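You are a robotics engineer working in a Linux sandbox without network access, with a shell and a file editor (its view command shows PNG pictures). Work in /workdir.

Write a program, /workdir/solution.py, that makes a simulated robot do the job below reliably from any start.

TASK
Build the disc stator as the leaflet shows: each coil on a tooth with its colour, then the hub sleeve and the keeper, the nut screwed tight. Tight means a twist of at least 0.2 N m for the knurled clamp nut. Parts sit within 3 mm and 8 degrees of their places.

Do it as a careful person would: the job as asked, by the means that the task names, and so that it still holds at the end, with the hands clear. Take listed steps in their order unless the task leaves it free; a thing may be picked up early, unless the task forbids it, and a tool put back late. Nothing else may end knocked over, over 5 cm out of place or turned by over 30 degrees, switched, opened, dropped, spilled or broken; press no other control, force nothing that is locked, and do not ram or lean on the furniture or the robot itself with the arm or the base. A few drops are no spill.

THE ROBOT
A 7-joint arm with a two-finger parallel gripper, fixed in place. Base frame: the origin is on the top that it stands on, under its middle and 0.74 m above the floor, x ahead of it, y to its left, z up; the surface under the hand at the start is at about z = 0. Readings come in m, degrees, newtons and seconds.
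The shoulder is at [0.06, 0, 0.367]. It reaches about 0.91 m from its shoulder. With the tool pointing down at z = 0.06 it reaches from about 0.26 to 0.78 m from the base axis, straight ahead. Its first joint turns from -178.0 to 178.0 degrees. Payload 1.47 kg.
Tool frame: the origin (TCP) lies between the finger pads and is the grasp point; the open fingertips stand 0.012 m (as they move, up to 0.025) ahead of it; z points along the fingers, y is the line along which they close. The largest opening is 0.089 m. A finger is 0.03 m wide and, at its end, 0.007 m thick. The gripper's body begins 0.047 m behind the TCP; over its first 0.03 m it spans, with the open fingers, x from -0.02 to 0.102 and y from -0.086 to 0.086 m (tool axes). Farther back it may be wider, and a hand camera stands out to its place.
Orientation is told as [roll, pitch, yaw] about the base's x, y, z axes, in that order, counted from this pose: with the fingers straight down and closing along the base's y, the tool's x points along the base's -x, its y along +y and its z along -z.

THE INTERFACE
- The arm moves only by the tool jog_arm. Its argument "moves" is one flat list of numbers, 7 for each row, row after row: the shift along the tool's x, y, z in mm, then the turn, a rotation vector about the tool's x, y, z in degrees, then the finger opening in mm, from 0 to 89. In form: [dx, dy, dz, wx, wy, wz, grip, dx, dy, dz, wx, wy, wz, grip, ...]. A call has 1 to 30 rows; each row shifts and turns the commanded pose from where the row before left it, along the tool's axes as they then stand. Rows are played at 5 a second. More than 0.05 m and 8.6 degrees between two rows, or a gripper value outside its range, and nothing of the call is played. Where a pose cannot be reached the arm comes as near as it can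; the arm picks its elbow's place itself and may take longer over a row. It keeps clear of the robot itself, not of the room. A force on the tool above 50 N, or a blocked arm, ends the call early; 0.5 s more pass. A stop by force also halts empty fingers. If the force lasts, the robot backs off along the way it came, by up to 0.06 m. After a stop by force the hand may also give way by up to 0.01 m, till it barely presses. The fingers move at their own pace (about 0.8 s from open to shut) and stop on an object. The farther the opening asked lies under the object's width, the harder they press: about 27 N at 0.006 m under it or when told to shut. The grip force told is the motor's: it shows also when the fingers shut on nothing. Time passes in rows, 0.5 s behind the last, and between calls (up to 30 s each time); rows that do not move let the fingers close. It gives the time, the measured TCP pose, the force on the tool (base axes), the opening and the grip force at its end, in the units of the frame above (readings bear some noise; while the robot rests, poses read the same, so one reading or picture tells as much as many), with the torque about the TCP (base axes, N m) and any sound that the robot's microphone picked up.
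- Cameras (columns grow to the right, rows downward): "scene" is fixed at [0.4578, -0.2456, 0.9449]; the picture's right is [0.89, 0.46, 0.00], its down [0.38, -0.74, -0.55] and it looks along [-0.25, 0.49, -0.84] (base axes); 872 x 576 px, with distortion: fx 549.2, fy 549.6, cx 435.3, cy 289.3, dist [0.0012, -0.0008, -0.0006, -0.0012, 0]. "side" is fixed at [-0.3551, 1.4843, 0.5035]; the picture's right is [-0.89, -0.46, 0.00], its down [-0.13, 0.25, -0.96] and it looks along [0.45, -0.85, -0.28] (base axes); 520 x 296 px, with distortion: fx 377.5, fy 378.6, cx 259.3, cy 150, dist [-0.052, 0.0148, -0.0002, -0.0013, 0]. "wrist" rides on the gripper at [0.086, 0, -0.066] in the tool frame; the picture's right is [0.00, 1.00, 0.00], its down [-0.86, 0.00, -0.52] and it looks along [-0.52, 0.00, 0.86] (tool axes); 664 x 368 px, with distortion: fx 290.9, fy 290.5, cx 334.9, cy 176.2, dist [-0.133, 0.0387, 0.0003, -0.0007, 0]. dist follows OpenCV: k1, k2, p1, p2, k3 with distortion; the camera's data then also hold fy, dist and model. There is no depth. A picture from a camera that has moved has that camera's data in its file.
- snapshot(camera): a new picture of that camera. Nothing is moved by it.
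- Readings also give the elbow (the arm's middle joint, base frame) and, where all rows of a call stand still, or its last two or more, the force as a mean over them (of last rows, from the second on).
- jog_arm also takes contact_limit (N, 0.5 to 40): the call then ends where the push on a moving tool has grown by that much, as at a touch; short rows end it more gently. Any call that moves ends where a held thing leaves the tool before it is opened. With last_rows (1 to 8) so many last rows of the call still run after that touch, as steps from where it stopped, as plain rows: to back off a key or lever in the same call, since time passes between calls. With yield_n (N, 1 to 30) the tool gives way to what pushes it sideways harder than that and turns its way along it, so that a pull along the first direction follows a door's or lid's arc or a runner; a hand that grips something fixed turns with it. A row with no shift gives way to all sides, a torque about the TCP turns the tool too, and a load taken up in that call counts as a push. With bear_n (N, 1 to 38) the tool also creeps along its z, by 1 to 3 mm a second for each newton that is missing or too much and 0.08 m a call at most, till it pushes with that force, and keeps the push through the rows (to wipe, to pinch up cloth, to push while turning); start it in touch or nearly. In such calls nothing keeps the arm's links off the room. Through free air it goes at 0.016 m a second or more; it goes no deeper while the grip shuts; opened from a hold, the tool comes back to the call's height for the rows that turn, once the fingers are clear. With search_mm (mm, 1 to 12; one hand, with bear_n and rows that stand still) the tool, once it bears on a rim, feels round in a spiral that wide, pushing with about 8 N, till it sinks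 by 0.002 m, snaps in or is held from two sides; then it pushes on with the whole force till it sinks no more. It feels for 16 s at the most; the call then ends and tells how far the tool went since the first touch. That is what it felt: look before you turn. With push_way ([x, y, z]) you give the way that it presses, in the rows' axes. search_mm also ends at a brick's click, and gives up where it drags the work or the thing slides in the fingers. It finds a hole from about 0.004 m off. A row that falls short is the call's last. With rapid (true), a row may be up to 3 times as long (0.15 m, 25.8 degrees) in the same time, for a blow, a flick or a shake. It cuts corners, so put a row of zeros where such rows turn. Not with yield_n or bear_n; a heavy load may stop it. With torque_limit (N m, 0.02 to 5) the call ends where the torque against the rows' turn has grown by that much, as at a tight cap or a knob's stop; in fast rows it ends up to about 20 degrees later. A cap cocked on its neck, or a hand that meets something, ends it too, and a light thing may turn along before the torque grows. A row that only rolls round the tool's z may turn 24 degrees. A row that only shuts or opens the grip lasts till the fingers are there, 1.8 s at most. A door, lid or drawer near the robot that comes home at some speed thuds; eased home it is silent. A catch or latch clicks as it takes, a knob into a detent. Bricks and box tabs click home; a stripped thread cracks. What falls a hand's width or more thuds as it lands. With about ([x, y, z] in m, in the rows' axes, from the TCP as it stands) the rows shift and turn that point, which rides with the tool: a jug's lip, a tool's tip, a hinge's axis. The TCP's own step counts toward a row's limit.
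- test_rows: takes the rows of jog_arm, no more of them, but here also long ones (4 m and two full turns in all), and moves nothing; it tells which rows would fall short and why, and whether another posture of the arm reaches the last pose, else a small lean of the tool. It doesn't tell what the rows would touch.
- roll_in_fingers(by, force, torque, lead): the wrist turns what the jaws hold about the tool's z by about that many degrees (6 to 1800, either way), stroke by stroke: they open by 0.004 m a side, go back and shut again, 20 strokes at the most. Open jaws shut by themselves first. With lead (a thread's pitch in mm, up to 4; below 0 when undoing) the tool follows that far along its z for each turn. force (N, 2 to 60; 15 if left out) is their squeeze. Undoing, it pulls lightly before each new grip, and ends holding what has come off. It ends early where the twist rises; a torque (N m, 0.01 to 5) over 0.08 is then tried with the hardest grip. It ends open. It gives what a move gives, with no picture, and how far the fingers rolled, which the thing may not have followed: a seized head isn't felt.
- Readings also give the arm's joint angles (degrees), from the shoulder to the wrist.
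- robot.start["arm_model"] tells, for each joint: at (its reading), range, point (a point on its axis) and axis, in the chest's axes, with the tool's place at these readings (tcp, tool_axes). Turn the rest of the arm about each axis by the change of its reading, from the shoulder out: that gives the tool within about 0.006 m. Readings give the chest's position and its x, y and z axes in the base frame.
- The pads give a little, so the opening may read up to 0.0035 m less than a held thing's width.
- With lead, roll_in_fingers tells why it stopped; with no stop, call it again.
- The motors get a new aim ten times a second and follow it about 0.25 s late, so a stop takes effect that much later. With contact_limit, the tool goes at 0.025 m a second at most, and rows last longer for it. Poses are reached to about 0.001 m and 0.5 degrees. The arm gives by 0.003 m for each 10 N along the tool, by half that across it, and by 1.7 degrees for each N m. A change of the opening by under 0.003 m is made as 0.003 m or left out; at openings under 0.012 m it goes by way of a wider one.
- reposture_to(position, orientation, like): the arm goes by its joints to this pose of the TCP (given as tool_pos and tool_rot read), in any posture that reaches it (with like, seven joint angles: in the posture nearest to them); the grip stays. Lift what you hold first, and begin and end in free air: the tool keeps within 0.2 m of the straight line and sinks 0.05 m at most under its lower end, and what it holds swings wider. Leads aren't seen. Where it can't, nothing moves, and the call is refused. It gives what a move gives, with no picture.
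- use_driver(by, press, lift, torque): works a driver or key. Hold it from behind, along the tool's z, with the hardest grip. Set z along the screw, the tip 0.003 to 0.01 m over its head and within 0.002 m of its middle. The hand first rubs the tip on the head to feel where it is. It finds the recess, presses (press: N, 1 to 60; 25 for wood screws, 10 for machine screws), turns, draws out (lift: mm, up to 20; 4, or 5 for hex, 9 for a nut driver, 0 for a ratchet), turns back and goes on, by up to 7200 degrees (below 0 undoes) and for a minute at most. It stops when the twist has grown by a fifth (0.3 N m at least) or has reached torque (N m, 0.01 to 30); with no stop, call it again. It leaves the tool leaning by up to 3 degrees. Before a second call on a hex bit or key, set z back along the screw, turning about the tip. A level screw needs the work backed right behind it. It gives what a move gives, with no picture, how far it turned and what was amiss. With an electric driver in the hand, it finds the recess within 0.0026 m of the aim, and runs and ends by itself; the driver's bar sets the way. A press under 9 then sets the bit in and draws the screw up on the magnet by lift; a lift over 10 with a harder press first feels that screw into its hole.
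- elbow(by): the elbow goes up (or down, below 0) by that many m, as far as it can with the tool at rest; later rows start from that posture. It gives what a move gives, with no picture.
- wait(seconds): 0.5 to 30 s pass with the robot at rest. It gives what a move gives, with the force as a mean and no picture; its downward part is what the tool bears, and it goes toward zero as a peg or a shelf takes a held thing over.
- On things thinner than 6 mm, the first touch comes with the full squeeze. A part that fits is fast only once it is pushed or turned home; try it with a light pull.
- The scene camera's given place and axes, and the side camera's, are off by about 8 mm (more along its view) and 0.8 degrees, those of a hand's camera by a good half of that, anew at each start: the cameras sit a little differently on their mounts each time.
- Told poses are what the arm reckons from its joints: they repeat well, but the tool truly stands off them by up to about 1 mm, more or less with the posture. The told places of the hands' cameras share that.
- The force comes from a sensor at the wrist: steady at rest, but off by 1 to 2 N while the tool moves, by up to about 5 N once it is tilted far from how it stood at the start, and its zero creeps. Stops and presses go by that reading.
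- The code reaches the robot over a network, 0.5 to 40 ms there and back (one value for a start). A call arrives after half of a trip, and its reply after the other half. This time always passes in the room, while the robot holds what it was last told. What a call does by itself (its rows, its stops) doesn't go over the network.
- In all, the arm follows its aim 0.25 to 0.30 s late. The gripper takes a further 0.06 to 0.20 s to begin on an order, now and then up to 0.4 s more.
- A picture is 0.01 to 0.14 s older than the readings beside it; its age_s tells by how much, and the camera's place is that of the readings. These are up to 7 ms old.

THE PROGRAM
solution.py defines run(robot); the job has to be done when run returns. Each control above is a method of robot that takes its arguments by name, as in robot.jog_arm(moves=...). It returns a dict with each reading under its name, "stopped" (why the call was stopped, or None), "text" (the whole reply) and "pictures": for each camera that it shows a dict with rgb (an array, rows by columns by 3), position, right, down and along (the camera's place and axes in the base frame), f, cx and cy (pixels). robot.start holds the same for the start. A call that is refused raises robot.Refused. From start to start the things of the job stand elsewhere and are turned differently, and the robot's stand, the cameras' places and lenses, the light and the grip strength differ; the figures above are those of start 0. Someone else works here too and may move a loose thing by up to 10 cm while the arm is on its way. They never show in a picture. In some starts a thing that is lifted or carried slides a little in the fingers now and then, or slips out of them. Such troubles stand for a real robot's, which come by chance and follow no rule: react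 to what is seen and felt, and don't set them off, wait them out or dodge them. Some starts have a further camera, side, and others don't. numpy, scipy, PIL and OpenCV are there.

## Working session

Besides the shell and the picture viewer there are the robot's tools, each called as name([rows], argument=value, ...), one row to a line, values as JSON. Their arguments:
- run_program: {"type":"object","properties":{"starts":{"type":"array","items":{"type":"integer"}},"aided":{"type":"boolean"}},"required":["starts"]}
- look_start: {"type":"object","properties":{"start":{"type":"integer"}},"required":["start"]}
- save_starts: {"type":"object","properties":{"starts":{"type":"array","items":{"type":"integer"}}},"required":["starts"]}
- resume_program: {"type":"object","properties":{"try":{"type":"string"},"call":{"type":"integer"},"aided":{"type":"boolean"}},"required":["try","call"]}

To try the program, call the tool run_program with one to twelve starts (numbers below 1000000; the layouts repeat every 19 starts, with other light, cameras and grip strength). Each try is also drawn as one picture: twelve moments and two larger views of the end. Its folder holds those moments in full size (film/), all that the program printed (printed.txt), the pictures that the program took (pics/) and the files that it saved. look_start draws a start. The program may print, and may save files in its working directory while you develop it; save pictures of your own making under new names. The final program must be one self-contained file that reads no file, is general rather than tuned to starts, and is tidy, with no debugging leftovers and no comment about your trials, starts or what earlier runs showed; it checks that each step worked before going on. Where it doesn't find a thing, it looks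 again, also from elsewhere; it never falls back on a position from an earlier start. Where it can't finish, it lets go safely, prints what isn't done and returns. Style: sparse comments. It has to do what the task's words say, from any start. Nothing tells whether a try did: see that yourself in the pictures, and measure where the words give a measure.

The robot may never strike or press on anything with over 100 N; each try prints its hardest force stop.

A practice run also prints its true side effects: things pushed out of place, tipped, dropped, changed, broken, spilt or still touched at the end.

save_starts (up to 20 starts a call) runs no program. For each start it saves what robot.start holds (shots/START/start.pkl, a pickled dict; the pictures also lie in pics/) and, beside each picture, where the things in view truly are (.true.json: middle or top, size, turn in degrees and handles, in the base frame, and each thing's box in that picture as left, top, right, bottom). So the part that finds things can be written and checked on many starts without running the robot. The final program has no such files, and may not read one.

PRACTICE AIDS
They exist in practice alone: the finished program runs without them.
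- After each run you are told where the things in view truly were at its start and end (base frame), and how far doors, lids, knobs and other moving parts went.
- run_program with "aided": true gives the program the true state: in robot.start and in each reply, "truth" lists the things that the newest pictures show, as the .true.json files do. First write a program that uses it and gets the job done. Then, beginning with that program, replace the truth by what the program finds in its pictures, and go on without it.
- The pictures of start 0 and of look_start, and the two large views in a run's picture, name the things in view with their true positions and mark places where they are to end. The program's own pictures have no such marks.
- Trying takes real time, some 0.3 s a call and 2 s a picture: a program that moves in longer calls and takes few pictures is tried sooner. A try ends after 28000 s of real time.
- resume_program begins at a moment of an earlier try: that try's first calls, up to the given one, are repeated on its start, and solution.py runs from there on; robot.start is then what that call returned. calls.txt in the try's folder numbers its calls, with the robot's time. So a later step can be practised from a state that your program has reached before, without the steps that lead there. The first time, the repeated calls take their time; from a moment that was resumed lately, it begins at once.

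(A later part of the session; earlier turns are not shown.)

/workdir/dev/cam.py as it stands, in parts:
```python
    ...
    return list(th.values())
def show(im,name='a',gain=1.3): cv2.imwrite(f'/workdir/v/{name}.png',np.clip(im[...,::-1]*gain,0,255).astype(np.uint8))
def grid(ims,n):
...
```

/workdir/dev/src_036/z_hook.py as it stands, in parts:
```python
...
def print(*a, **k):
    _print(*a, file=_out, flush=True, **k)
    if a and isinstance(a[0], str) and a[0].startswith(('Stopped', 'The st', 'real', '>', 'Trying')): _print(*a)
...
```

run_program(starts=[324,325,326,327,328,329,330,331,332,333,336,337], aided=false)

```text
start 324: the program ran to its end; ended at 636 s after 462 calls; force stops 0; side effects: none; picture: runs/038_start324/film.png
truly, at the start (base frame, m): toothed stator disc middle [0.405, 0.155, 0.029], turned -99.0 degrees; red coil middle [0.171, 0.256, 0.01], turned 71.0 degrees; yellow coil middle [0.715, 0.375, 0.01], turned -23.0 degrees; blue coil middle [0.316, 0.364, 0.01], turned -171.0 degrees; red coil middle [0.405, 0.369, 0.01], turned -151.0 degrees; yellow coil middle [0.254, 0.218, 0.01], turned 174.0 degrees; blue coil middle [0.689, 0.15, 0.01], turned -88.0 degrees; red coil middle [0.097, 0.357, 0.01], turned 166.0 degrees; yellow coil middle [0.029, 0.46, 0.01], turned 100.0 degrees; blue coil middle [0.593, 0.257, 0.01], turned -151.0 degrees; hub sleeve middle [0.523, 0.442, 0.01], turned 60.0 degrees; coil keeper middle [-0.072, 0.247, 0.009], turned -23.0 degrees; knurled clamp nut middle [0.548, 0.34, 0.008], turned -28.0 degrees; leaflet middle [0.358, 0.599, 0.133], turned 3.0 degrees
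truly, at the end (base frame, m): toothed stator disc middle [0.403, 0.154, 0.029], turned -100.0 degrees; red coil middle [0.441, 0.2, 0.022], turned 49.0 degrees; yellow coil middle [0.352, 0.125, 0.022], turned -150.0 degrees; blue coil middle [0.365, 0.2, 0.022], turned 129.0 degrees; red coil middle [0.423, 0.099, 0.022], turned -70.0 degrees; yellow coil middle [0.403, 0.214, 0.022], turned 89.0 degrees; blue coil middle [0.383, 0.099, 0.022], turned -110.0 degrees; red coil middle [0.345, 0.165, 0.022], turned 169.0 degrees; yellow coil middle [0.453, 0.124, 0.022], turned -30.0 degrees; blue coil middle [0.461, 0.165, 0.022], turned 9.0 degrees; hub sleeve middle [0.403, 0.155, 0.022], turned 44.0 degrees; coil keeper middle [0.403, 0.154, 0.041], turned -123.0 degrees; knurled clamp nut middle [0.403, 0.154, 0.058], turned 82.0 degrees
Trying again, as the red coil slipped out of the fingers.
Trying again, as the yellow coil slipped out of the fingers.
Trying again, as the yellow coil slipped out of the fingers.
Trying again, as the nut is not where it was.
The stator is built, and its nut stands a twist of 0.27 N m.

start 325: the program ran to its end; ended at 563 s after 428 calls; force stops 0; side effects: none; picture: runs/038_start325/film.png
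truly, at the start (base frame, m): toothed stator disc middle [0.3, 0.259, 0.029], turned 11.0 degrees; red coil middle [-0.118, 0.459, 0.01], turned 51.0 degrees; yellow coil middle [0.57, 0.319, 0.01], turned 8.0 degrees; blue coil middle [0.001, 0.515, 0.01], turned -34.0 degrees; red coil middle [0.759, 0.335, 0.01], turned -111.0 degrees; yellow coil middle [0.202, 0.419, 0.01], turned 14.0 degrees; blue coil middle [0.589, 0.396, 0.01], turned 84.0 degrees; red coil middle [0.098, 0.235, 0.01], turned 31.0 degrees; yellow coil middle [0.084, 0.346, 0.01], turned 35.0 degrees; blue coil middle [0.447, 0.288, 0.01], turned -79.0 degrees; hub sleeve middle [0.664, 0.205, 0.01], turned 169.0 degrees; coil keeper middle [-0.065, 0.286, 0.009], turned 21.0 degrees; knurled clamp nut middle [0.474, 0.171, 0.008], turned 127.0 degrees; leaflet middle [0.279, 0.584, 0.133], turned 4.0 degrees
truly, at the end (base frame, m): toothed stator disc middle [0.3, 0.259, 0.029], turned 11.0 degrees; red coil middle [0.312, 0.201, 0.022], turned -79.0 degrees; yellow coil middle [0.245, 0.238, 0.022], turned -159.0 degrees; blue coil middle [0.272, 0.208, 0.022], turned -119.0 degrees; red coil middle [0.245, 0.279, 0.022], turned 161.0 degrees; yellow coil middle [0.309, 0.317, 0.022], turned 81.0 degrees; blue coil middle [0.271, 0.31, 0.022], turned 121.0 degrees; red coil middle [0.345, 0.298, 0.022], turned 41.0 degrees; yellow coil middle [0.346, 0.223, 0.022], turned -39.0 degrees; blue coil middle [0.359, 0.261, 0.022], turned 1.0 degrees; hub sleeve middle [0.3, 0.26, 0.022], turned -164.0 degrees; coil keeper middle [0.3, 0.26, 0.041], turned -53.0 degrees; knurled clamp nut middle [0.3, 0.259, 0.058], turned -78.0 degrees; leaflet middle [0.279, 0.584, 0.133], turned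 4.0 degrees
Trying again, as the red coil is not where it was.
The stator is built, and its nut stands a twist of 0.27 N m.

start 326: the program ran to its end; ended at 565 s after 390 calls; force stops 0; side effects: none; picture: runs/038_start326/film.png
truly, at the start (base frame, m): toothed stator disc middle [0.518, -0.156, 0.029], turned -43.0 degrees; red coil middle [0.52, 0.023, 0.01], turned -141.0 degrees; yellow coil middle [0.602, -0.291, 0.01], turned -121.0 degrees; blue coil middle [0.392, 0.033, 0.01], turned 144.0 degrees; red coil middle [0.731, -0.289, 0.01], turned 26.0 degrees; yellow coil middle [0.37, 0.136, 0.01], turned -19.0 degrees; blue coil middle [0.6, -0.446, 0.01], turned 78.0 degrees; red coil middle [0.409, 0.224, 0.01], turned 61.0 degrees; yellow coil middle [0.443, 0.103, 0.01], turned -71.0 degrees; blue coil middle [0.669, -0.042, 0.01], turned 43.0 degrees; hub sleeve middle [0.745, -0.12, 0.01], turned 88.0 degrees; coil keeper middle [0.25, 0.071, 0.009], turned -32.0 degrees; knurled clamp nut middle [0.648, -0.201, 0.008], turned -153.0 degrees
truly, at the end (base frame, m): toothed stator disc middle [0.516, -0.156, 0.029], turned -44.0 degrees; red coil middle [0.476, -0.199, 0.022], turned -134.0 degrees; yellow coil middle [0.467, -0.124, 0.022], turned 147.0 degrees; blue coil middle [0.458, -0.162, 0.022], turned -173.0 degrees; red coil middle [0.5, -0.1, 0.022], turned 107.0 degrees; yellow coil middle [0.569, -0.13, 0.022], turned 26.0 degrees; blue coil middle [0.552, -0.204, 0.022], turned -54.0 degrees; red coil middle [0.573, -0.17, 0.022], turned -12.0 degrees; yellow coil middle [0.512, -0.214, 0.022], turned -94.0 degrees; blue coil middle [0.54, -0.102, 0.022], turned 67.0 degrees; hub sleeve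 middle [0.517, -0.156, 0.022], turned 84.0 degrees; coil keeper middle [0.517, -0.156, 0.041], turned -79.0 degrees; knurled clamp nut middle [0.516, -0.156, 0.058], turned -18.0 degrees; leaflet middle [0.748, 0.094, 0.133], turned -45.0 degrees
Trying again, as the red coil is not where it was.
Trying again, as the red coil is not where it was.
The stator is built, and its nut stands a twist of 0.27 N m.

start 327: the program ran to its end; ended at 611 s after 428 calls; force stops 0; side effects: none; picture: runs/038_start327/film.png
truly, at the start (base frame, m): toothed stator disc middle [0.283, -0.075, 0.029], turned 42.0 degrees; red coil middle [0.191, 0.124, 0.01], turned 23.0 degrees; yellow coil middle [0.634, -0.215, 0.01], turned -68.0 degrees; blue coil middle [0.234, 0.178, 0.01], turned 46.0 degrees; red coil middle [0.515, -0.114, 0.01], turned -107.0 degrees; yellow coil middle [0.443, 0.167, 0.01], turned -175.0 degrees; blue coil middle [0.688, -0.084, 0.01], turned 42.0 degrees; red coil middle [0.234, 0.375, 0.01], turned -170.0 degrees; yellow coil middle [0.168, 0.225, 0.01], turned 24.0 degrees; blue coil middle [0.354, 0.074, 0.01], turned -61.0 degrees; hub sleeve middle [0.599, 0.013, 0.01], turned 38.0 degrees; coil keeper middle [0.055, 0.267, 0.009], turned -72.0 degrees; knurled clamp nut middle [0.453, -0.013, 0.008], turned -134.0 degrees; leaflet middle [0.582, 0.271, 0.133], turned -41.0 degrees
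truly, at the end (base frame, m): toothed stator disc middle [0.282, -0.076, 0.029], turned 42.0 degrees; red coil middle [0.224, -0.089, 0.022], turned -168.0 degrees; yellow coil middle [0.246, -0.123, 0.022], turned -129.0 degrees; blue coil middle [0.23, -0.049, 0.022], turned 152.0 degrees; red coil middle [0.322, -0.119, 0.022], turned -48.0 degrees; yellow coil middle [0.34, -0.085, 0.022], turned -8.0 degrees; blue coil middle [0.332, -0.045, 0.022], turned 32.0 degrees; red coil middle [0.3, -0.021, 0.022], turned 72.0 degrees; yellow coil middle [0.259, -0.022, 0.022], turned 112.0 degrees; blue coil middle [0.284, -0.135, 0.022], turned -87.0 degrees; hub sleeve middle [0.281, -0.076, 0.022], turned 26.0 degrees; coil keeper middle [0.282, -0.076, 0.041], turned -178.0 degrees; knurled clamp nut middle [0.282, -0.076, 0.058], turned -8.0 degrees
The stator is built, and its nut stands a twist of 0.27 N m.

start 328: the program ran to its end; ended at 627 s after 430 calls; force stops 0; side effects: none; picture: runs/038_start328/film.png
truly, at the start (base frame, m): toothed stator disc middle [0.311, 0.007, 0.029], turned -45.0 degrees; red coil middle [0.37, 0.148, 0.01], turned -169.0 degrees; yellow coil middle [0.583, -0.276, 0.01], turned -59.0 degrees; blue coil middle [0.014, 0.336, 0.01], turned 40.0 degrees; red coil middle [0.55, -0.106, 0.01], turned 34.0 degrees; yellow coil middle [0.444, -0.053, 0.01], turned 18.0 degrees; blue coil middle [0.519, 0.002, 0.01], turned -39.0 degrees; red coil middle [0.203, 0.307, 0.01], turned -84.0 degrees; yellow coil middle [0.31, 0.208, 0.01], turned 102.0 degrees; blue coil middle [0.439, -0.198, 0.01], turned 8.0 degrees; hub sleeve middle [0.586, -0.174, 0.01], turned -64.0 degrees; coil keeper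 middle [0.189, 0.162, 0.009], turned -93.0 degrees; knurled clamp nut middle [0.541, -0.206, 0.008], turned 25.0 degrees; leaflet middle [0.478, 0.287, 0.133], turned -54.0 degrees
truly, at the end (base frame, m): toothed stator disc middle [0.309, 0.004, 0.029], turned -45.0 degrees; red coil middle [0.268, -0.037, 0.022], turned -135.0 degrees; yellow coil middle [0.305, -0.054, 0.022], turned -95.0 degrees; blue coil middle [0.344, -0.044, 0.022], turned -56.0 degrees; red coil middle [0.294, 0.061, 0.022], turned 105.0 degrees; yellow coil middle [0.261, 0.038, 0.022], turned 146.0 degrees; blue coil middle [0.25, -0.001, 0.022], turned -175.0 degrees; red coil middle [0.366, -0.01, 0.022], turned -15.0 degrees; yellow coil middle [0.363, 0.029, 0.022], turned 25.0 degrees; blue coil middle [0.334, 0.057, 0.022], turned 65.0 degrees; hub sleeve middle [0.31, 0.005, 0.022], turned -41.0 degrees; coil keeper middle [0.31, 0.004, 0.041], turned -104.0 degrees; knurled clamp nut middle [0.309, 0.004, 0.058], turned 177.0 degrees; leaflet middle [0.478, 0.287, 0.133], turned -54.0 degrees
The stator is built, and its nut stands a twist of 0.27 N m.

start 329: the program ran to its end; ended at 594 s after 433 calls; force stops 0; side effects: none; picture: runs/038_start329/film.png
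truly, at the start (base frame, m): toothed stator disc middle [0.242, -0.377, 0.029], turned -95.0 degrees; red coil middle [0.353, 0.099, 0.01], turned 102.0 degrees; yellow coil middle [0.459, -0.598, 0.01], turned 17.0 degrees; blue coil middle [0.434, -0.048, 0.01], turned -2.0 degrees; red coil middle [0.18, -0.535, 0.01], turned 33.0 degrees; yellow coil middle [0.387, -0.231, 0.01], turned -170.0 degrees; blue coil middle [0.275, -0.612, 0.01], turned -151.0 degrees; red coil middle [0.359, -0.099, 0.01], turned -62.0 degrees; yellow coil middle [0.388, -0.415, 0.01], turned -141.0 degrees; blue coil middle [0.119, -0.673, 0.01], turned -14.0 degrees; hub sleeve middle [0.34, -0.572, 0.01], turned -55.0 degrees; coil keeper middle [0.187, -0.155, 0.009], turned -116.0 degrees; knurled clamp nut middle [0.451, -0.491, 0.008], turned 5.0 degrees; leaflet middle [0.603, -0.292, 0.133], turned -84.0 degrees
truly, at the end (base frame, m): toothed stator disc middle [0.241, -0.376, 0.029], turned -95.0 degrees; red coil middle [0.266, -0.431, 0.022], turned -65.0 degrees; yellow coil middle [0.294, -0.402, 0.022], turned -25.0 degrees; blue coil middle [0.2, -0.334, 0.022], turned 135.0 degrees; red coil middle [0.275, -0.328, 0.022], turned 55.0 degrees; yellow coil middle [0.236, -0.318, 0.022], turned 95.0 degrees; blue coil middle [0.226, -0.434, 0.022], turned -105.0 degrees; red coil middle [0.182, -0.371, 0.022], turned 175.0 degrees; yellow coil middle [0.193, -0.41, 0.022], turned -145.0 degrees; blue coil middle [0.299, -0.361, 0.022], turned 14.0 degrees; hub sleeve middle [0.242, -0.377, 0.022], turned -49.0 degrees; coil keeper middle [0.241, -0.377, 0.041], turned -119.0 degrees; knurled clamp nut middle [0.241, -0.376, 0.058], turned 117.0 degrees;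 leaflet middle [0.603, -0.292, 0.133], turned -84.0 degrees
Trying again, as the red coil slipped out of the fingers.
Trying again, as the blue coil slipped out of the fingers.
The stator is built, and its nut stands a twist of 0.27 N m.

start 330: the program ran to its end; ended at 520 s after 395 calls; force stops 0; side effects: none; picture: runs/038_start330/film.png
truly, at the start (base frame, m): toothed stator disc middle [0.234, 0.413, 0.029], turned -112.0 degrees; red coil middle [0.241, 0.614, 0.01], turned -2.0 degrees; yellow coil middle [0.262, 0.11, 0.01], turned 30.0 degrees; blue coil middle [0.17, 0.634, 0.01], turned -2.0 degrees; red coil middle [0.064, 0.266, 0.01], turned 87.0 degrees; yellow coil middle [0.416, 0.518, 0.01], turned -51.0 degrees; blue coil middle [0.283, 0.011, 0.01], turned 101.0 degrees; red coil middle [0.4, 0.74, 0.01], turned 154.0 degrees; yellow coil middle [0.343, 0.606, 0.01], turned -33.0 degrees; blue coil middle [0.434, 0.312, 0.01], turned -148.0 degrees; hub sleeve middle [0.359, 0.2, 0.01], turned -160.0 degrees; coil keeper middle [0.275, 0.756, 0.009], turned -62.0 degrees; knurled clamp nut middle [0.351, 0.143, 0.008], turned 122.0 degrees; leaflet middle [0.586, 0.48, 0.133], turned -90.0 degrees
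truly, at the end (base frame, m): toothed stator disc middle [0.235, 0.409, 0.029], turned -114.0 degrees; red coil middle [0.242, 0.35, 0.022], turned -84.0 degrees; yellow coil middle [0.179, 0.392, 0.022], turned -164.0 degrees; blue coil middle [0.294, 0.405, 0.022], turned -4.0 degrees; red coil middle [0.283, 0.444, 0.022], turned 36.0 degrees; yellow coil middle [0.249, 0.466, 0.022], turned 76.0 degrees; blue coil middle [0.202, 0.36, 0.022], turned -124.0 degrees; red coil middle [0.182, 0.433, 0.022], turned 156.0 degrees; yellow coil middle [0.278, 0.368, 0.022], turned -43.0 degrees; blue coil middle [0.21, 0.462, 0.022], turned 116.0 degrees; hub sleeve middle [0.235, 0.409, 0.022], turned -122.0 degrees; coil keeper middle [0.236, 0.409, 0.041], turned -67.0 degrees; knurled clamp nut middle [0.235, 0.409, 0.058], turned -55.0 degrees; leaflet middle [0.586, 0.48, 0.133], turned -90.0 degrees
The stator is built, and its nut stands a twist of 0.27 N m.

start 331: the program ran to its end; ended at 637 s after 448 calls; force stops 0; side effects: none; picture: runs/038_start331/film.png
truly, at the start (base frame, m): toothed stator disc middle [0.272, -0.297, 0.029], turned -168.0 degrees; red coil middle [0.201, -0.152, 0.01], turned 5.0 degrees; yellow coil middle [0.161, -0.635, 0.01], turned 144.0 degrees; blue coil middle [0.405, 0.15, 0.01], turned 176.0 degrees; red coil middle [0.272, -0.465, 0.01], turned -39.0 degrees; yellow coil middle [0.279, -0.07, 0.01], turned -5.0 degrees; blue coil middle [0.321, -0.541, 0.01], turned -8.0 degrees; red coil middle [0.356, -0.022, 0.01], turned -131.0 degrees; yellow coil middle [0.445, -0.302, 0.01], turned -110.0 degrees; blue coil middle [0.422, -0.553, 0.01], turned 7.0 degrees; hub sleeve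 middle [0.162, -0.54, 0.01], turned 180.0 degrees; coil keeper middle [0.178, -0.005, 0.009], turned -123.0 degrees; knurled clamp nut middle [0.382, -0.49, 0.008], turned -164.0 degrees
truly, at the end (base frame, m): toothed stator disc middle [0.27, -0.297, 0.029], turned -168.0 degrees; red coil middle [0.259, -0.239, 0.022], turned 101.0 degrees; yellow coil middle [0.262, -0.355, 0.022], turned -99.0 degrees; blue coil middle [0.211, -0.298, 0.022], turned -179.0 degrees; red coil middle [0.326, -0.315, 0.022], turned -18.0 degrees; yellow coil middle [0.325, -0.276, 0.022], turned 21.0 degrees; blue coil middle [0.299, -0.245, 0.022], turned 62.0 degrees; red coil middle [0.226, -0.336, 0.022], turned -139.0 degrees; yellow coil middle [0.224, -0.26, 0.022], turned 141.0 degrees; blue coil middle [0.301, -0.347, 0.022], turned -59.0 degrees; hub sleeve middle [0.27, -0.297, 0.022], turned -156.0 degrees; coil keeper middle [0.27, -0.296, 0.041], turned -179.0 degrees; knurled clamp nut middle [0.27, -0.297, 0.058], turned -30.0 degrees; leaflet middle [0.604, -0.303, 0.133], turned -93.0 degrees
The stator is built, and its nut stands a twist of 0.27 N m.

start 332: the program ran to its end; ended at 548 s after 424 calls; force stops 0; side effects: none; picture: runs/038_start332/film.png
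truly, at the start (base frame, m): toothed stator disc middle [0.28, -0.403, 0.029], turned -92.0 degrees; red coil middle [0.556, -0.084, 0.01], turned -103.0 degrees; yellow coil middle [0.286, -0.606, 0.01], turned -99.0 degrees; blue coil middle [0.294, -0.227, 0.01], turned -109.0 degrees; red coil middle [0.118, -0.573, 0.01], turned 50.0 degrees; yellow coil middle [0.412, -0.331, 0.01], turned 13.0 degrees; blue coil middle [0.322, -0.698, 0.01], turned -74.0 degrees; red coil middle [0.369, -0.125, 0.01], turned 176.0 degrees; yellow coil middle [0.389, -0.258, 0.01], turned -161.0 degrees; blue coil middle [0.113, -0.397, 0.01], turned -144.0 degrees; hub sleeve middle [0.397, -0.611, 0.01], turned -100.0 degrees; coil keeper middle [0.289, 0.02, 0.009], turned -73.0 degrees; knurled clamp nut middle [0.413, -0.468, 0.008], turned 112.0 degrees; leaflet middle [0.583, -0.437, 0.133], turned -80.0 degrees
truly, at the end (base frame, m): toothed stator disc middle [0.28, -0.403, 0.029], turned -92.0 degrees; red coil middle [0.221, -0.402, 0.022], turned 178.0 degrees; yellow coil middle [0.272, -0.345, 0.022], turned 98.0 degrees; blue coil middle [0.268, -0.461, 0.022], turned -102.0 degrees; red coil middle [0.311, -0.353, 0.022], turned 58.0 degrees; yellow coil middle [0.335, -0.425, 0.022], turned -22.0 degrees; blue coil middle [0.336, -0.385, 0.022], turned 18.0 degrees; red coil middle [0.308, -0.455, 0.022], turned -60.0 degrees; yellow coil middle [0.234, -0.44, 0.022], turned -141.0 degrees; blue coil middle [0.236, -0.364, 0.022], turned 138.0 degrees; hub sleeve middle [0.28, -0.403, 0.022], turned -96.0 degrees; coil keeper middle [0.28, -0.403, 0.041], turned -135.0 degrees; knurled clamp nut middle [0.28, -0.403, 0.058], turned -120.0 degrees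; leaflet middle [0.583, -0.437, 0.133], turned -80.0 degrees
The stator is built, and its nut stands a twist of 0.27 N m.

start 333: the program ran to its end; ended at 679 s after 481 calls; force stops 0; side effects: none; picture: runs/038_start333/film.png
truly, at the start (base frame, m): toothed stator disc middle [0.159, -0.212, 0.029], turned 166.0 degrees; red coil middle [0.16, 0.067, 0.01], turned 9.0 degrees; yellow coil middle [0.478, -0.364, 0.01], turned 172.0 degrees; blue coil middle [0.222, 0.411, 0.01], turned -132.0 degrees; red coil middle [0.353, -0.222, 0.01], turned -65.0 degrees; yellow coil middle [0.208, 0.162, 0.01], turned -77.0 degrees; blue coil middle [0.253, -0.389, 0.01], turned -60.0 degrees; red coil middle [0.381, 0.299, 0.01], turned -60.0 degrees; yellow coil middle [0.434, 0.196, 0.01], turned 57.0 degrees; blue coil middle [0.373, 0.061, 0.01], turned -164.0 degrees; hub sleeve middle [0.327, -0.364, 0.01], turned -145.0 degrees; coil keeper middle [0.142, 0.268, 0.009], turned -55.0 degrees; knurled clamp nut middle [0.168, -0.48, 0.008], turned -72.0 degrees; leaflet middle [0.609, -0.096, 0.133], turned -87.0 degrees
truly, at the end (base frame, m): toothed stator disc middle [0.159, -0.211, 0.029], turned 166.0 degrees; red coil middle [0.174, -0.154, 0.022], turned 76.0 degrees; yellow coil middle [0.127, -0.26, 0.022], turned -125.0 degrees; blue coil middle [0.106, -0.187, 0.022], turned 156.0 degrees; red coil middle [0.103, -0.227, 0.022], turned -163.0 degrees; yellow coil middle [0.134, -0.158, 0.022], turned 116.0 degrees; blue coil middle [0.166, -0.269, 0.022], turned -84.0 degrees; red coil middle [0.202, -0.251, 0.022], turned -44.0 degrees; yellow coil middle [0.219, -0.215, 0.022], turned -4.0 degrees;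 blue coil middle [0.207, -0.177, 0.022], turned 36.0 degrees; hub sleeve middle [0.16, -0.211, 0.022], turned -169.0 degrees; coil keeper middle [0.16, -0.211, 0.041], turned 162.0 degrees; knurled clamp nut middle [0.159, -0.211, 0.058], turned 49.0 degrees
Trying again, as the keeper slipped out of the fingers.
The stator is built, and its nut stands a twist of 0.27 N m.

start 336: the program ran to its end; ended at 509 s after 405 calls; force stops 0; side effects: none; picture: runs/038_start336/film.png
truly, at the start (base frame, m): toothed stator disc middle [0.231, 0.184, 0.029], turned 179.0 degrees; red coil middle [-0.131, 0.229, 0.01], turned -74.0 degrees; yellow coil middle [0.466, 0.413, 0.01], turned 76.0 degrees; blue coil middle [0.092, 0.263, 0.01], turned 68.0 degrees; red coil middle [0.485, 0.082, 0.01], turned 117.0 degrees; yellow coil middle [0.223, 0.37, 0.01], turned -19.0 degrees; blue coil middle [0.377, 0.091, 0.01], turned 176.0 degrees; red coil middle [-0.002, 0.319, 0.01], turned -111.0 degrees; yellow coil middle [0.127, 0.407, 0.01], turned -91.0 degrees; blue coil middle [0.386, 0.251, 0.01], turned -104.0 degrees; hub sleeve middle [0.535, 0.485, 0.01], turned 17.0 degrees; coil keeper middle [0.02, 0.417, 0.009], turned 175.0 degrees; knurled clamp nut middle [0.373, 0.39, 0.008], turned 155.0 degrees
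truly, at the end (base frame, m): toothed stator disc middle [0.231, 0.183, 0.029], turned 179.0 degrees; red coil middle [0.179, 0.154, 0.022], turned -151.0 degrees; yellow coil middle [0.194, 0.229, 0.022], turned 129.0 degrees; blue coil middle [0.173, 0.195, 0.022], turned 169.0 degrees; red coil middle [0.232, 0.242, 0.022], turned 88.0 degrees; yellow coil middle [0.289, 0.193, 0.022], turned 9.0 degrees; blue coil middle [0.25, 0.128, 0.022], turned -70.0 degrees; red coil middle [0.281, 0.154, 0.022], turned -31.0 degrees; yellow coil middle [0.21, 0.128, 0.022], turned -111.0 degrees; blue coil middle [0.269, 0.229, 0.022], turned 49.0 degrees; hub sleeve middle [0.23, 0.184, 0.022], turned 26.0 degrees; coil keeper middle [0.231, 0.183, 0.041], turned 137.0 degrees; knurled clamp nut middle [0.231, 0.183, 0.058], turned -80.0 degrees; leaflet middle [0.239, 0.6, 0.133], turned 5.0 degrees
The stator is built, and its nut stands a twist of 0.27 N m.

start 337: the program ran to its end; ended at 607 s after 476 calls; force stops 0; side effects: none; picture: runs/038_start337/film.png
truly, at the start (base frame, m): toothed stator disc middle [0.446, -0.26, 0.029], turned 163.0 degrees; red coil middle [0.241, -0.281, 0.01], turned -166.0 degrees; yellow coil middle [0.6, -0.145, 0.01], turned -151.0 degrees; blue coil middle [0.484, -0.104, 0.01], turned 4.0 degrees; red coil middle [0.632, -0.336, 0.01], turned 68.0 degrees; yellow coil middle [0.178, -0.174, 0.01], turned -48.0 degrees; blue coil middle [0.704, -0.23, 0.01], turned -8.0 degrees; red coil middle [0.214, -0.037, 0.01], turned 123.0 degrees; yellow coil middle [0.162, 0.071, 0.01], turned 32.0 degrees; blue coil middle [0.685, -0.016, 0.01], turned 47.0 degrees; hub sleeve middle [0.85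, -0.107, 0.01], turned -168.0 degrees; coil keeper middle [0.036, -0.183, 0.009], turned -134.0 degrees; knurled clamp nut middle [0.794, -0.228, 0.008], turned -169.0 degrees; leaflet middle [0.423, 0.127, 0.133], turned -2.0 degrees
truly, at the end (base frame, m): toothed stator disc middle [0.446, -0.26, 0.029], turned 163.0 degrees; red coil middle [0.389, -0.273, 0.022], turned -166.0 degrees; yellow coil middle [0.411, -0.308, 0.022], turned -127.0 degrees; blue coil middle [0.496, -0.228, 0.022], turned 33.0 degrees; red coil middle [0.464, -0.204, 0.022], turned 73.0 degrees; yellow coil middle [0.505, -0.267, 0.022], turned -7.0 degrees; blue coil middle [0.449, -0.319, 0.022], turned -87.0 degrees; red coil middle [0.487, -0.302, 0.022], turned -47.0 degrees; yellow coil middle [0.423, -0.206, 0.022], turned 113.0 degrees; blue coil middle [0.393, -0.233, 0.022], turned 153.0 degrees; hub sleeve middle [0.447, -0.26, 0.022], turned -176.0 degrees; coil keeper middle [0.446, -0.26, 0.041], turned -72.0 degrees; knurled clamp nut middle [0.446, -0.26, 0.058], turned -63.0 degrees; leaflet middle [0.423, 0.127, 0.133], turned -2.0 degrees
Trying again, as the red coil slipped out of the fingers.
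Trying again, as the yellow coil offers no grip.
The stator is built, and its nut stands a twist of 0.24 N m.
```

```bash
cd /workdir && cmp solution.py dev/final_036.py && echo same && ls runs | grep -E '^(036|038)_' && python3 - <<'E'
import glob, cv2, numpy as np
fs=sorted(glob.glob('runs/036_*/film.png'))+sorted(glob.glob('runs/038_*/film.png'))
print(len(fs))
im=cv2.imread(fs[0]); print(im.shape)
for name,sub in (('a',fs[:12]),('b',fs[12:])):
    t=[]
    for f in sub:
        im=cv2.imread(f)[620:980,640:1280].copy()
        cv2.putText(im,f.split('/')[1],(5,20),0,0.6,(0,0,255),2)
        t.append(im)
    while len(t)%3: t.append(np.zeros_like(t[0]))
    cv2.imwrite(f'v/{name}.png',np.vstack([np.hstack(t[i:i+3]) for i in range(0,len(t),3)]))
E
```

```text
same
036_start312
036_start313
036_start314
036_start315
036_start316
036_start317
036_start318
036_start319
036_start320
036_start321
036_start322
036_start323
038_start324
038_start325
038_start326
038_start327
038_start328
038_start329
038_start330
038_start331
038_start332
038_start333
038_start336
038_start337
24
(1000, 1280, 3)
```

View /workdir/v/a.png

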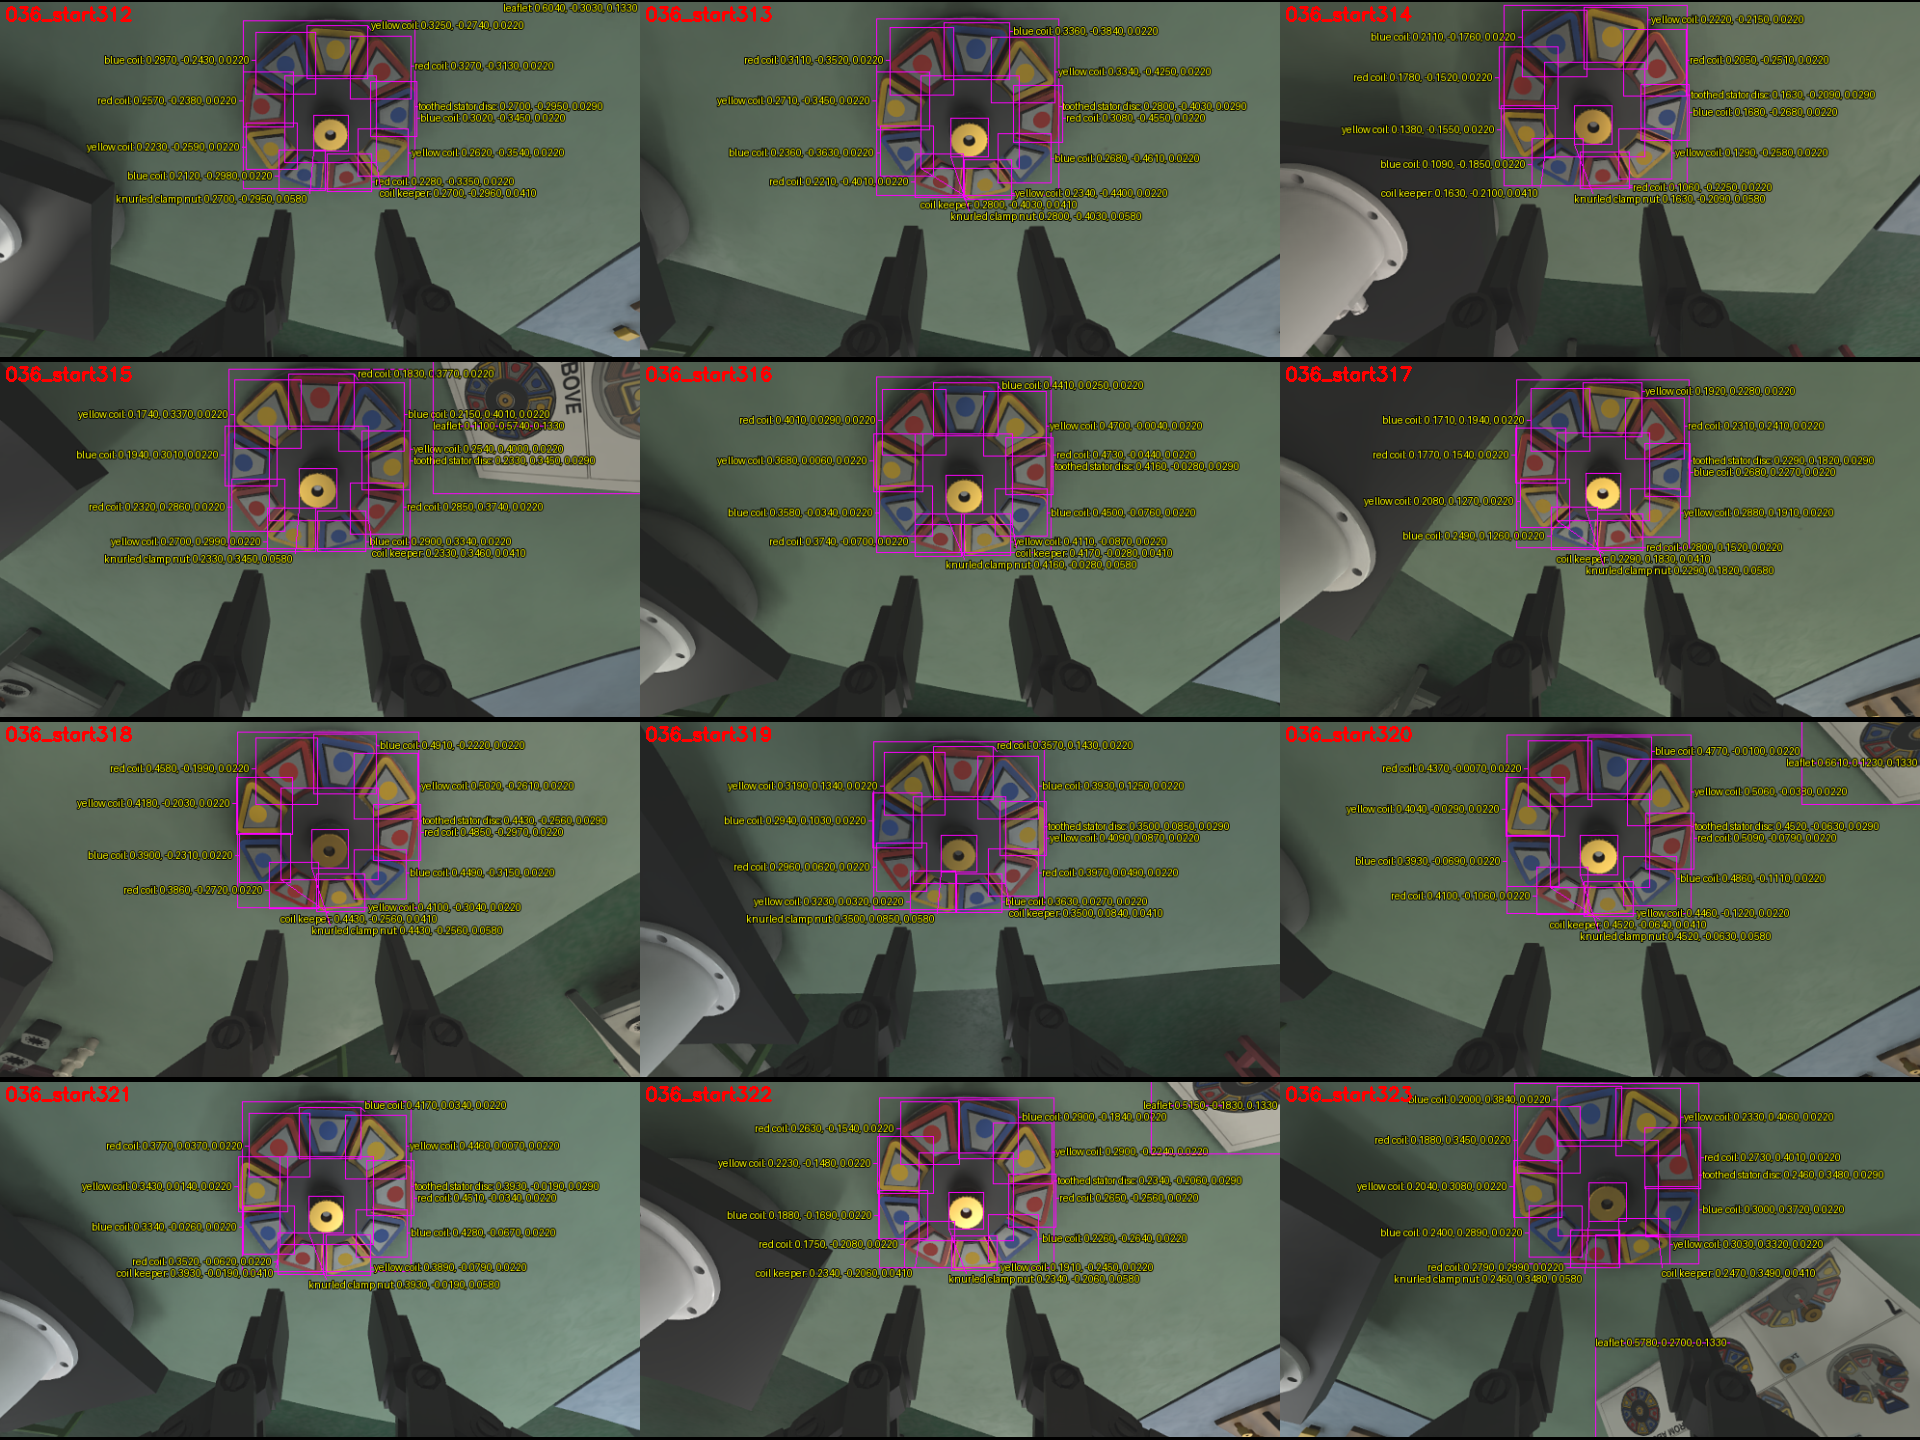

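View /workdir/v/b.png

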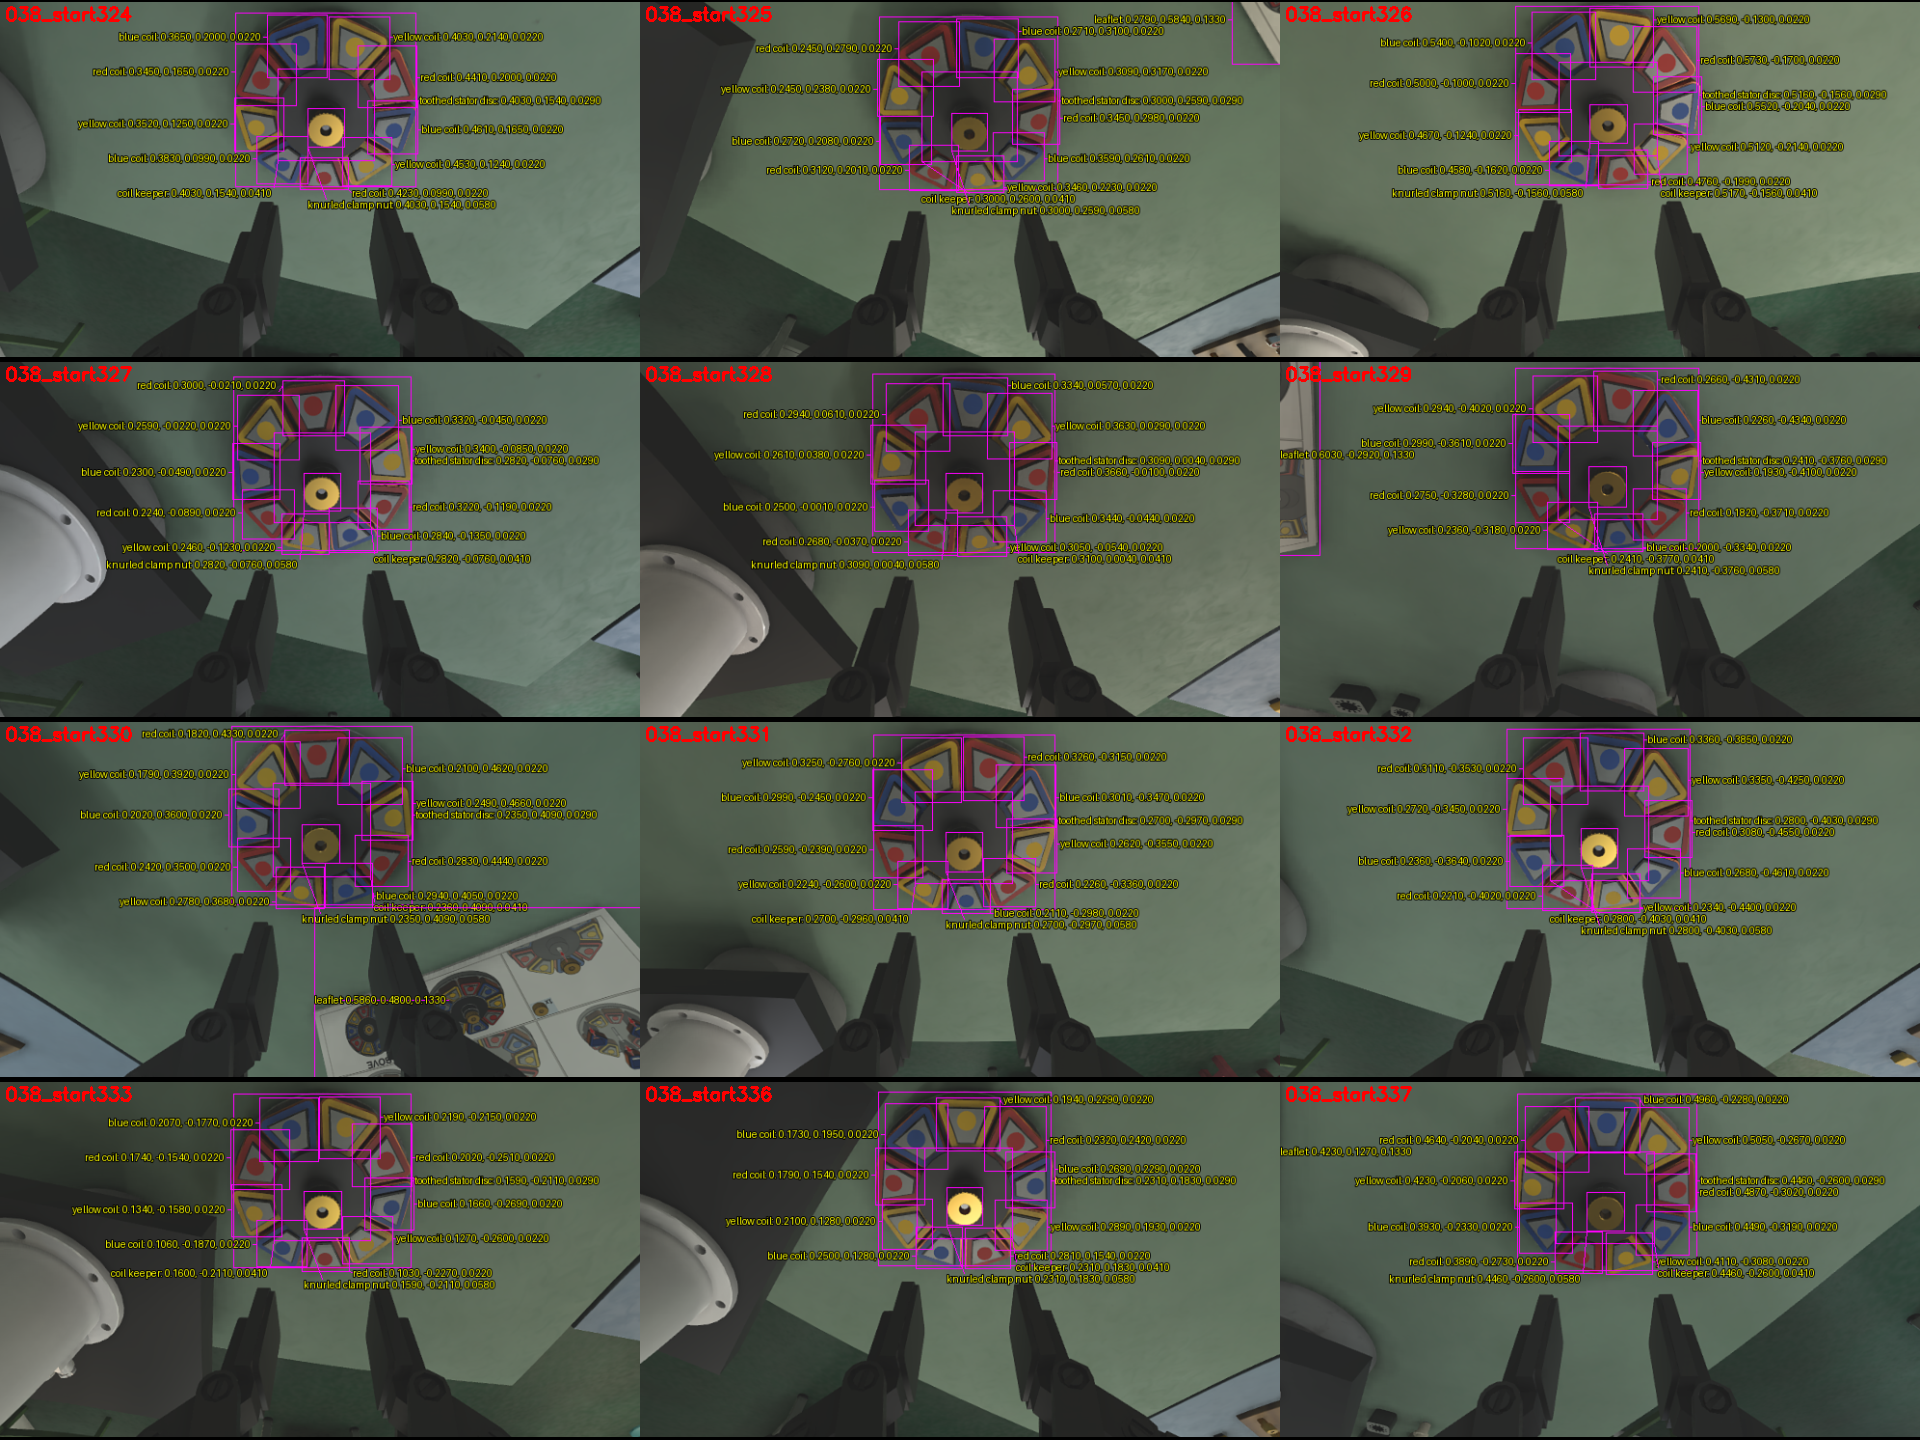

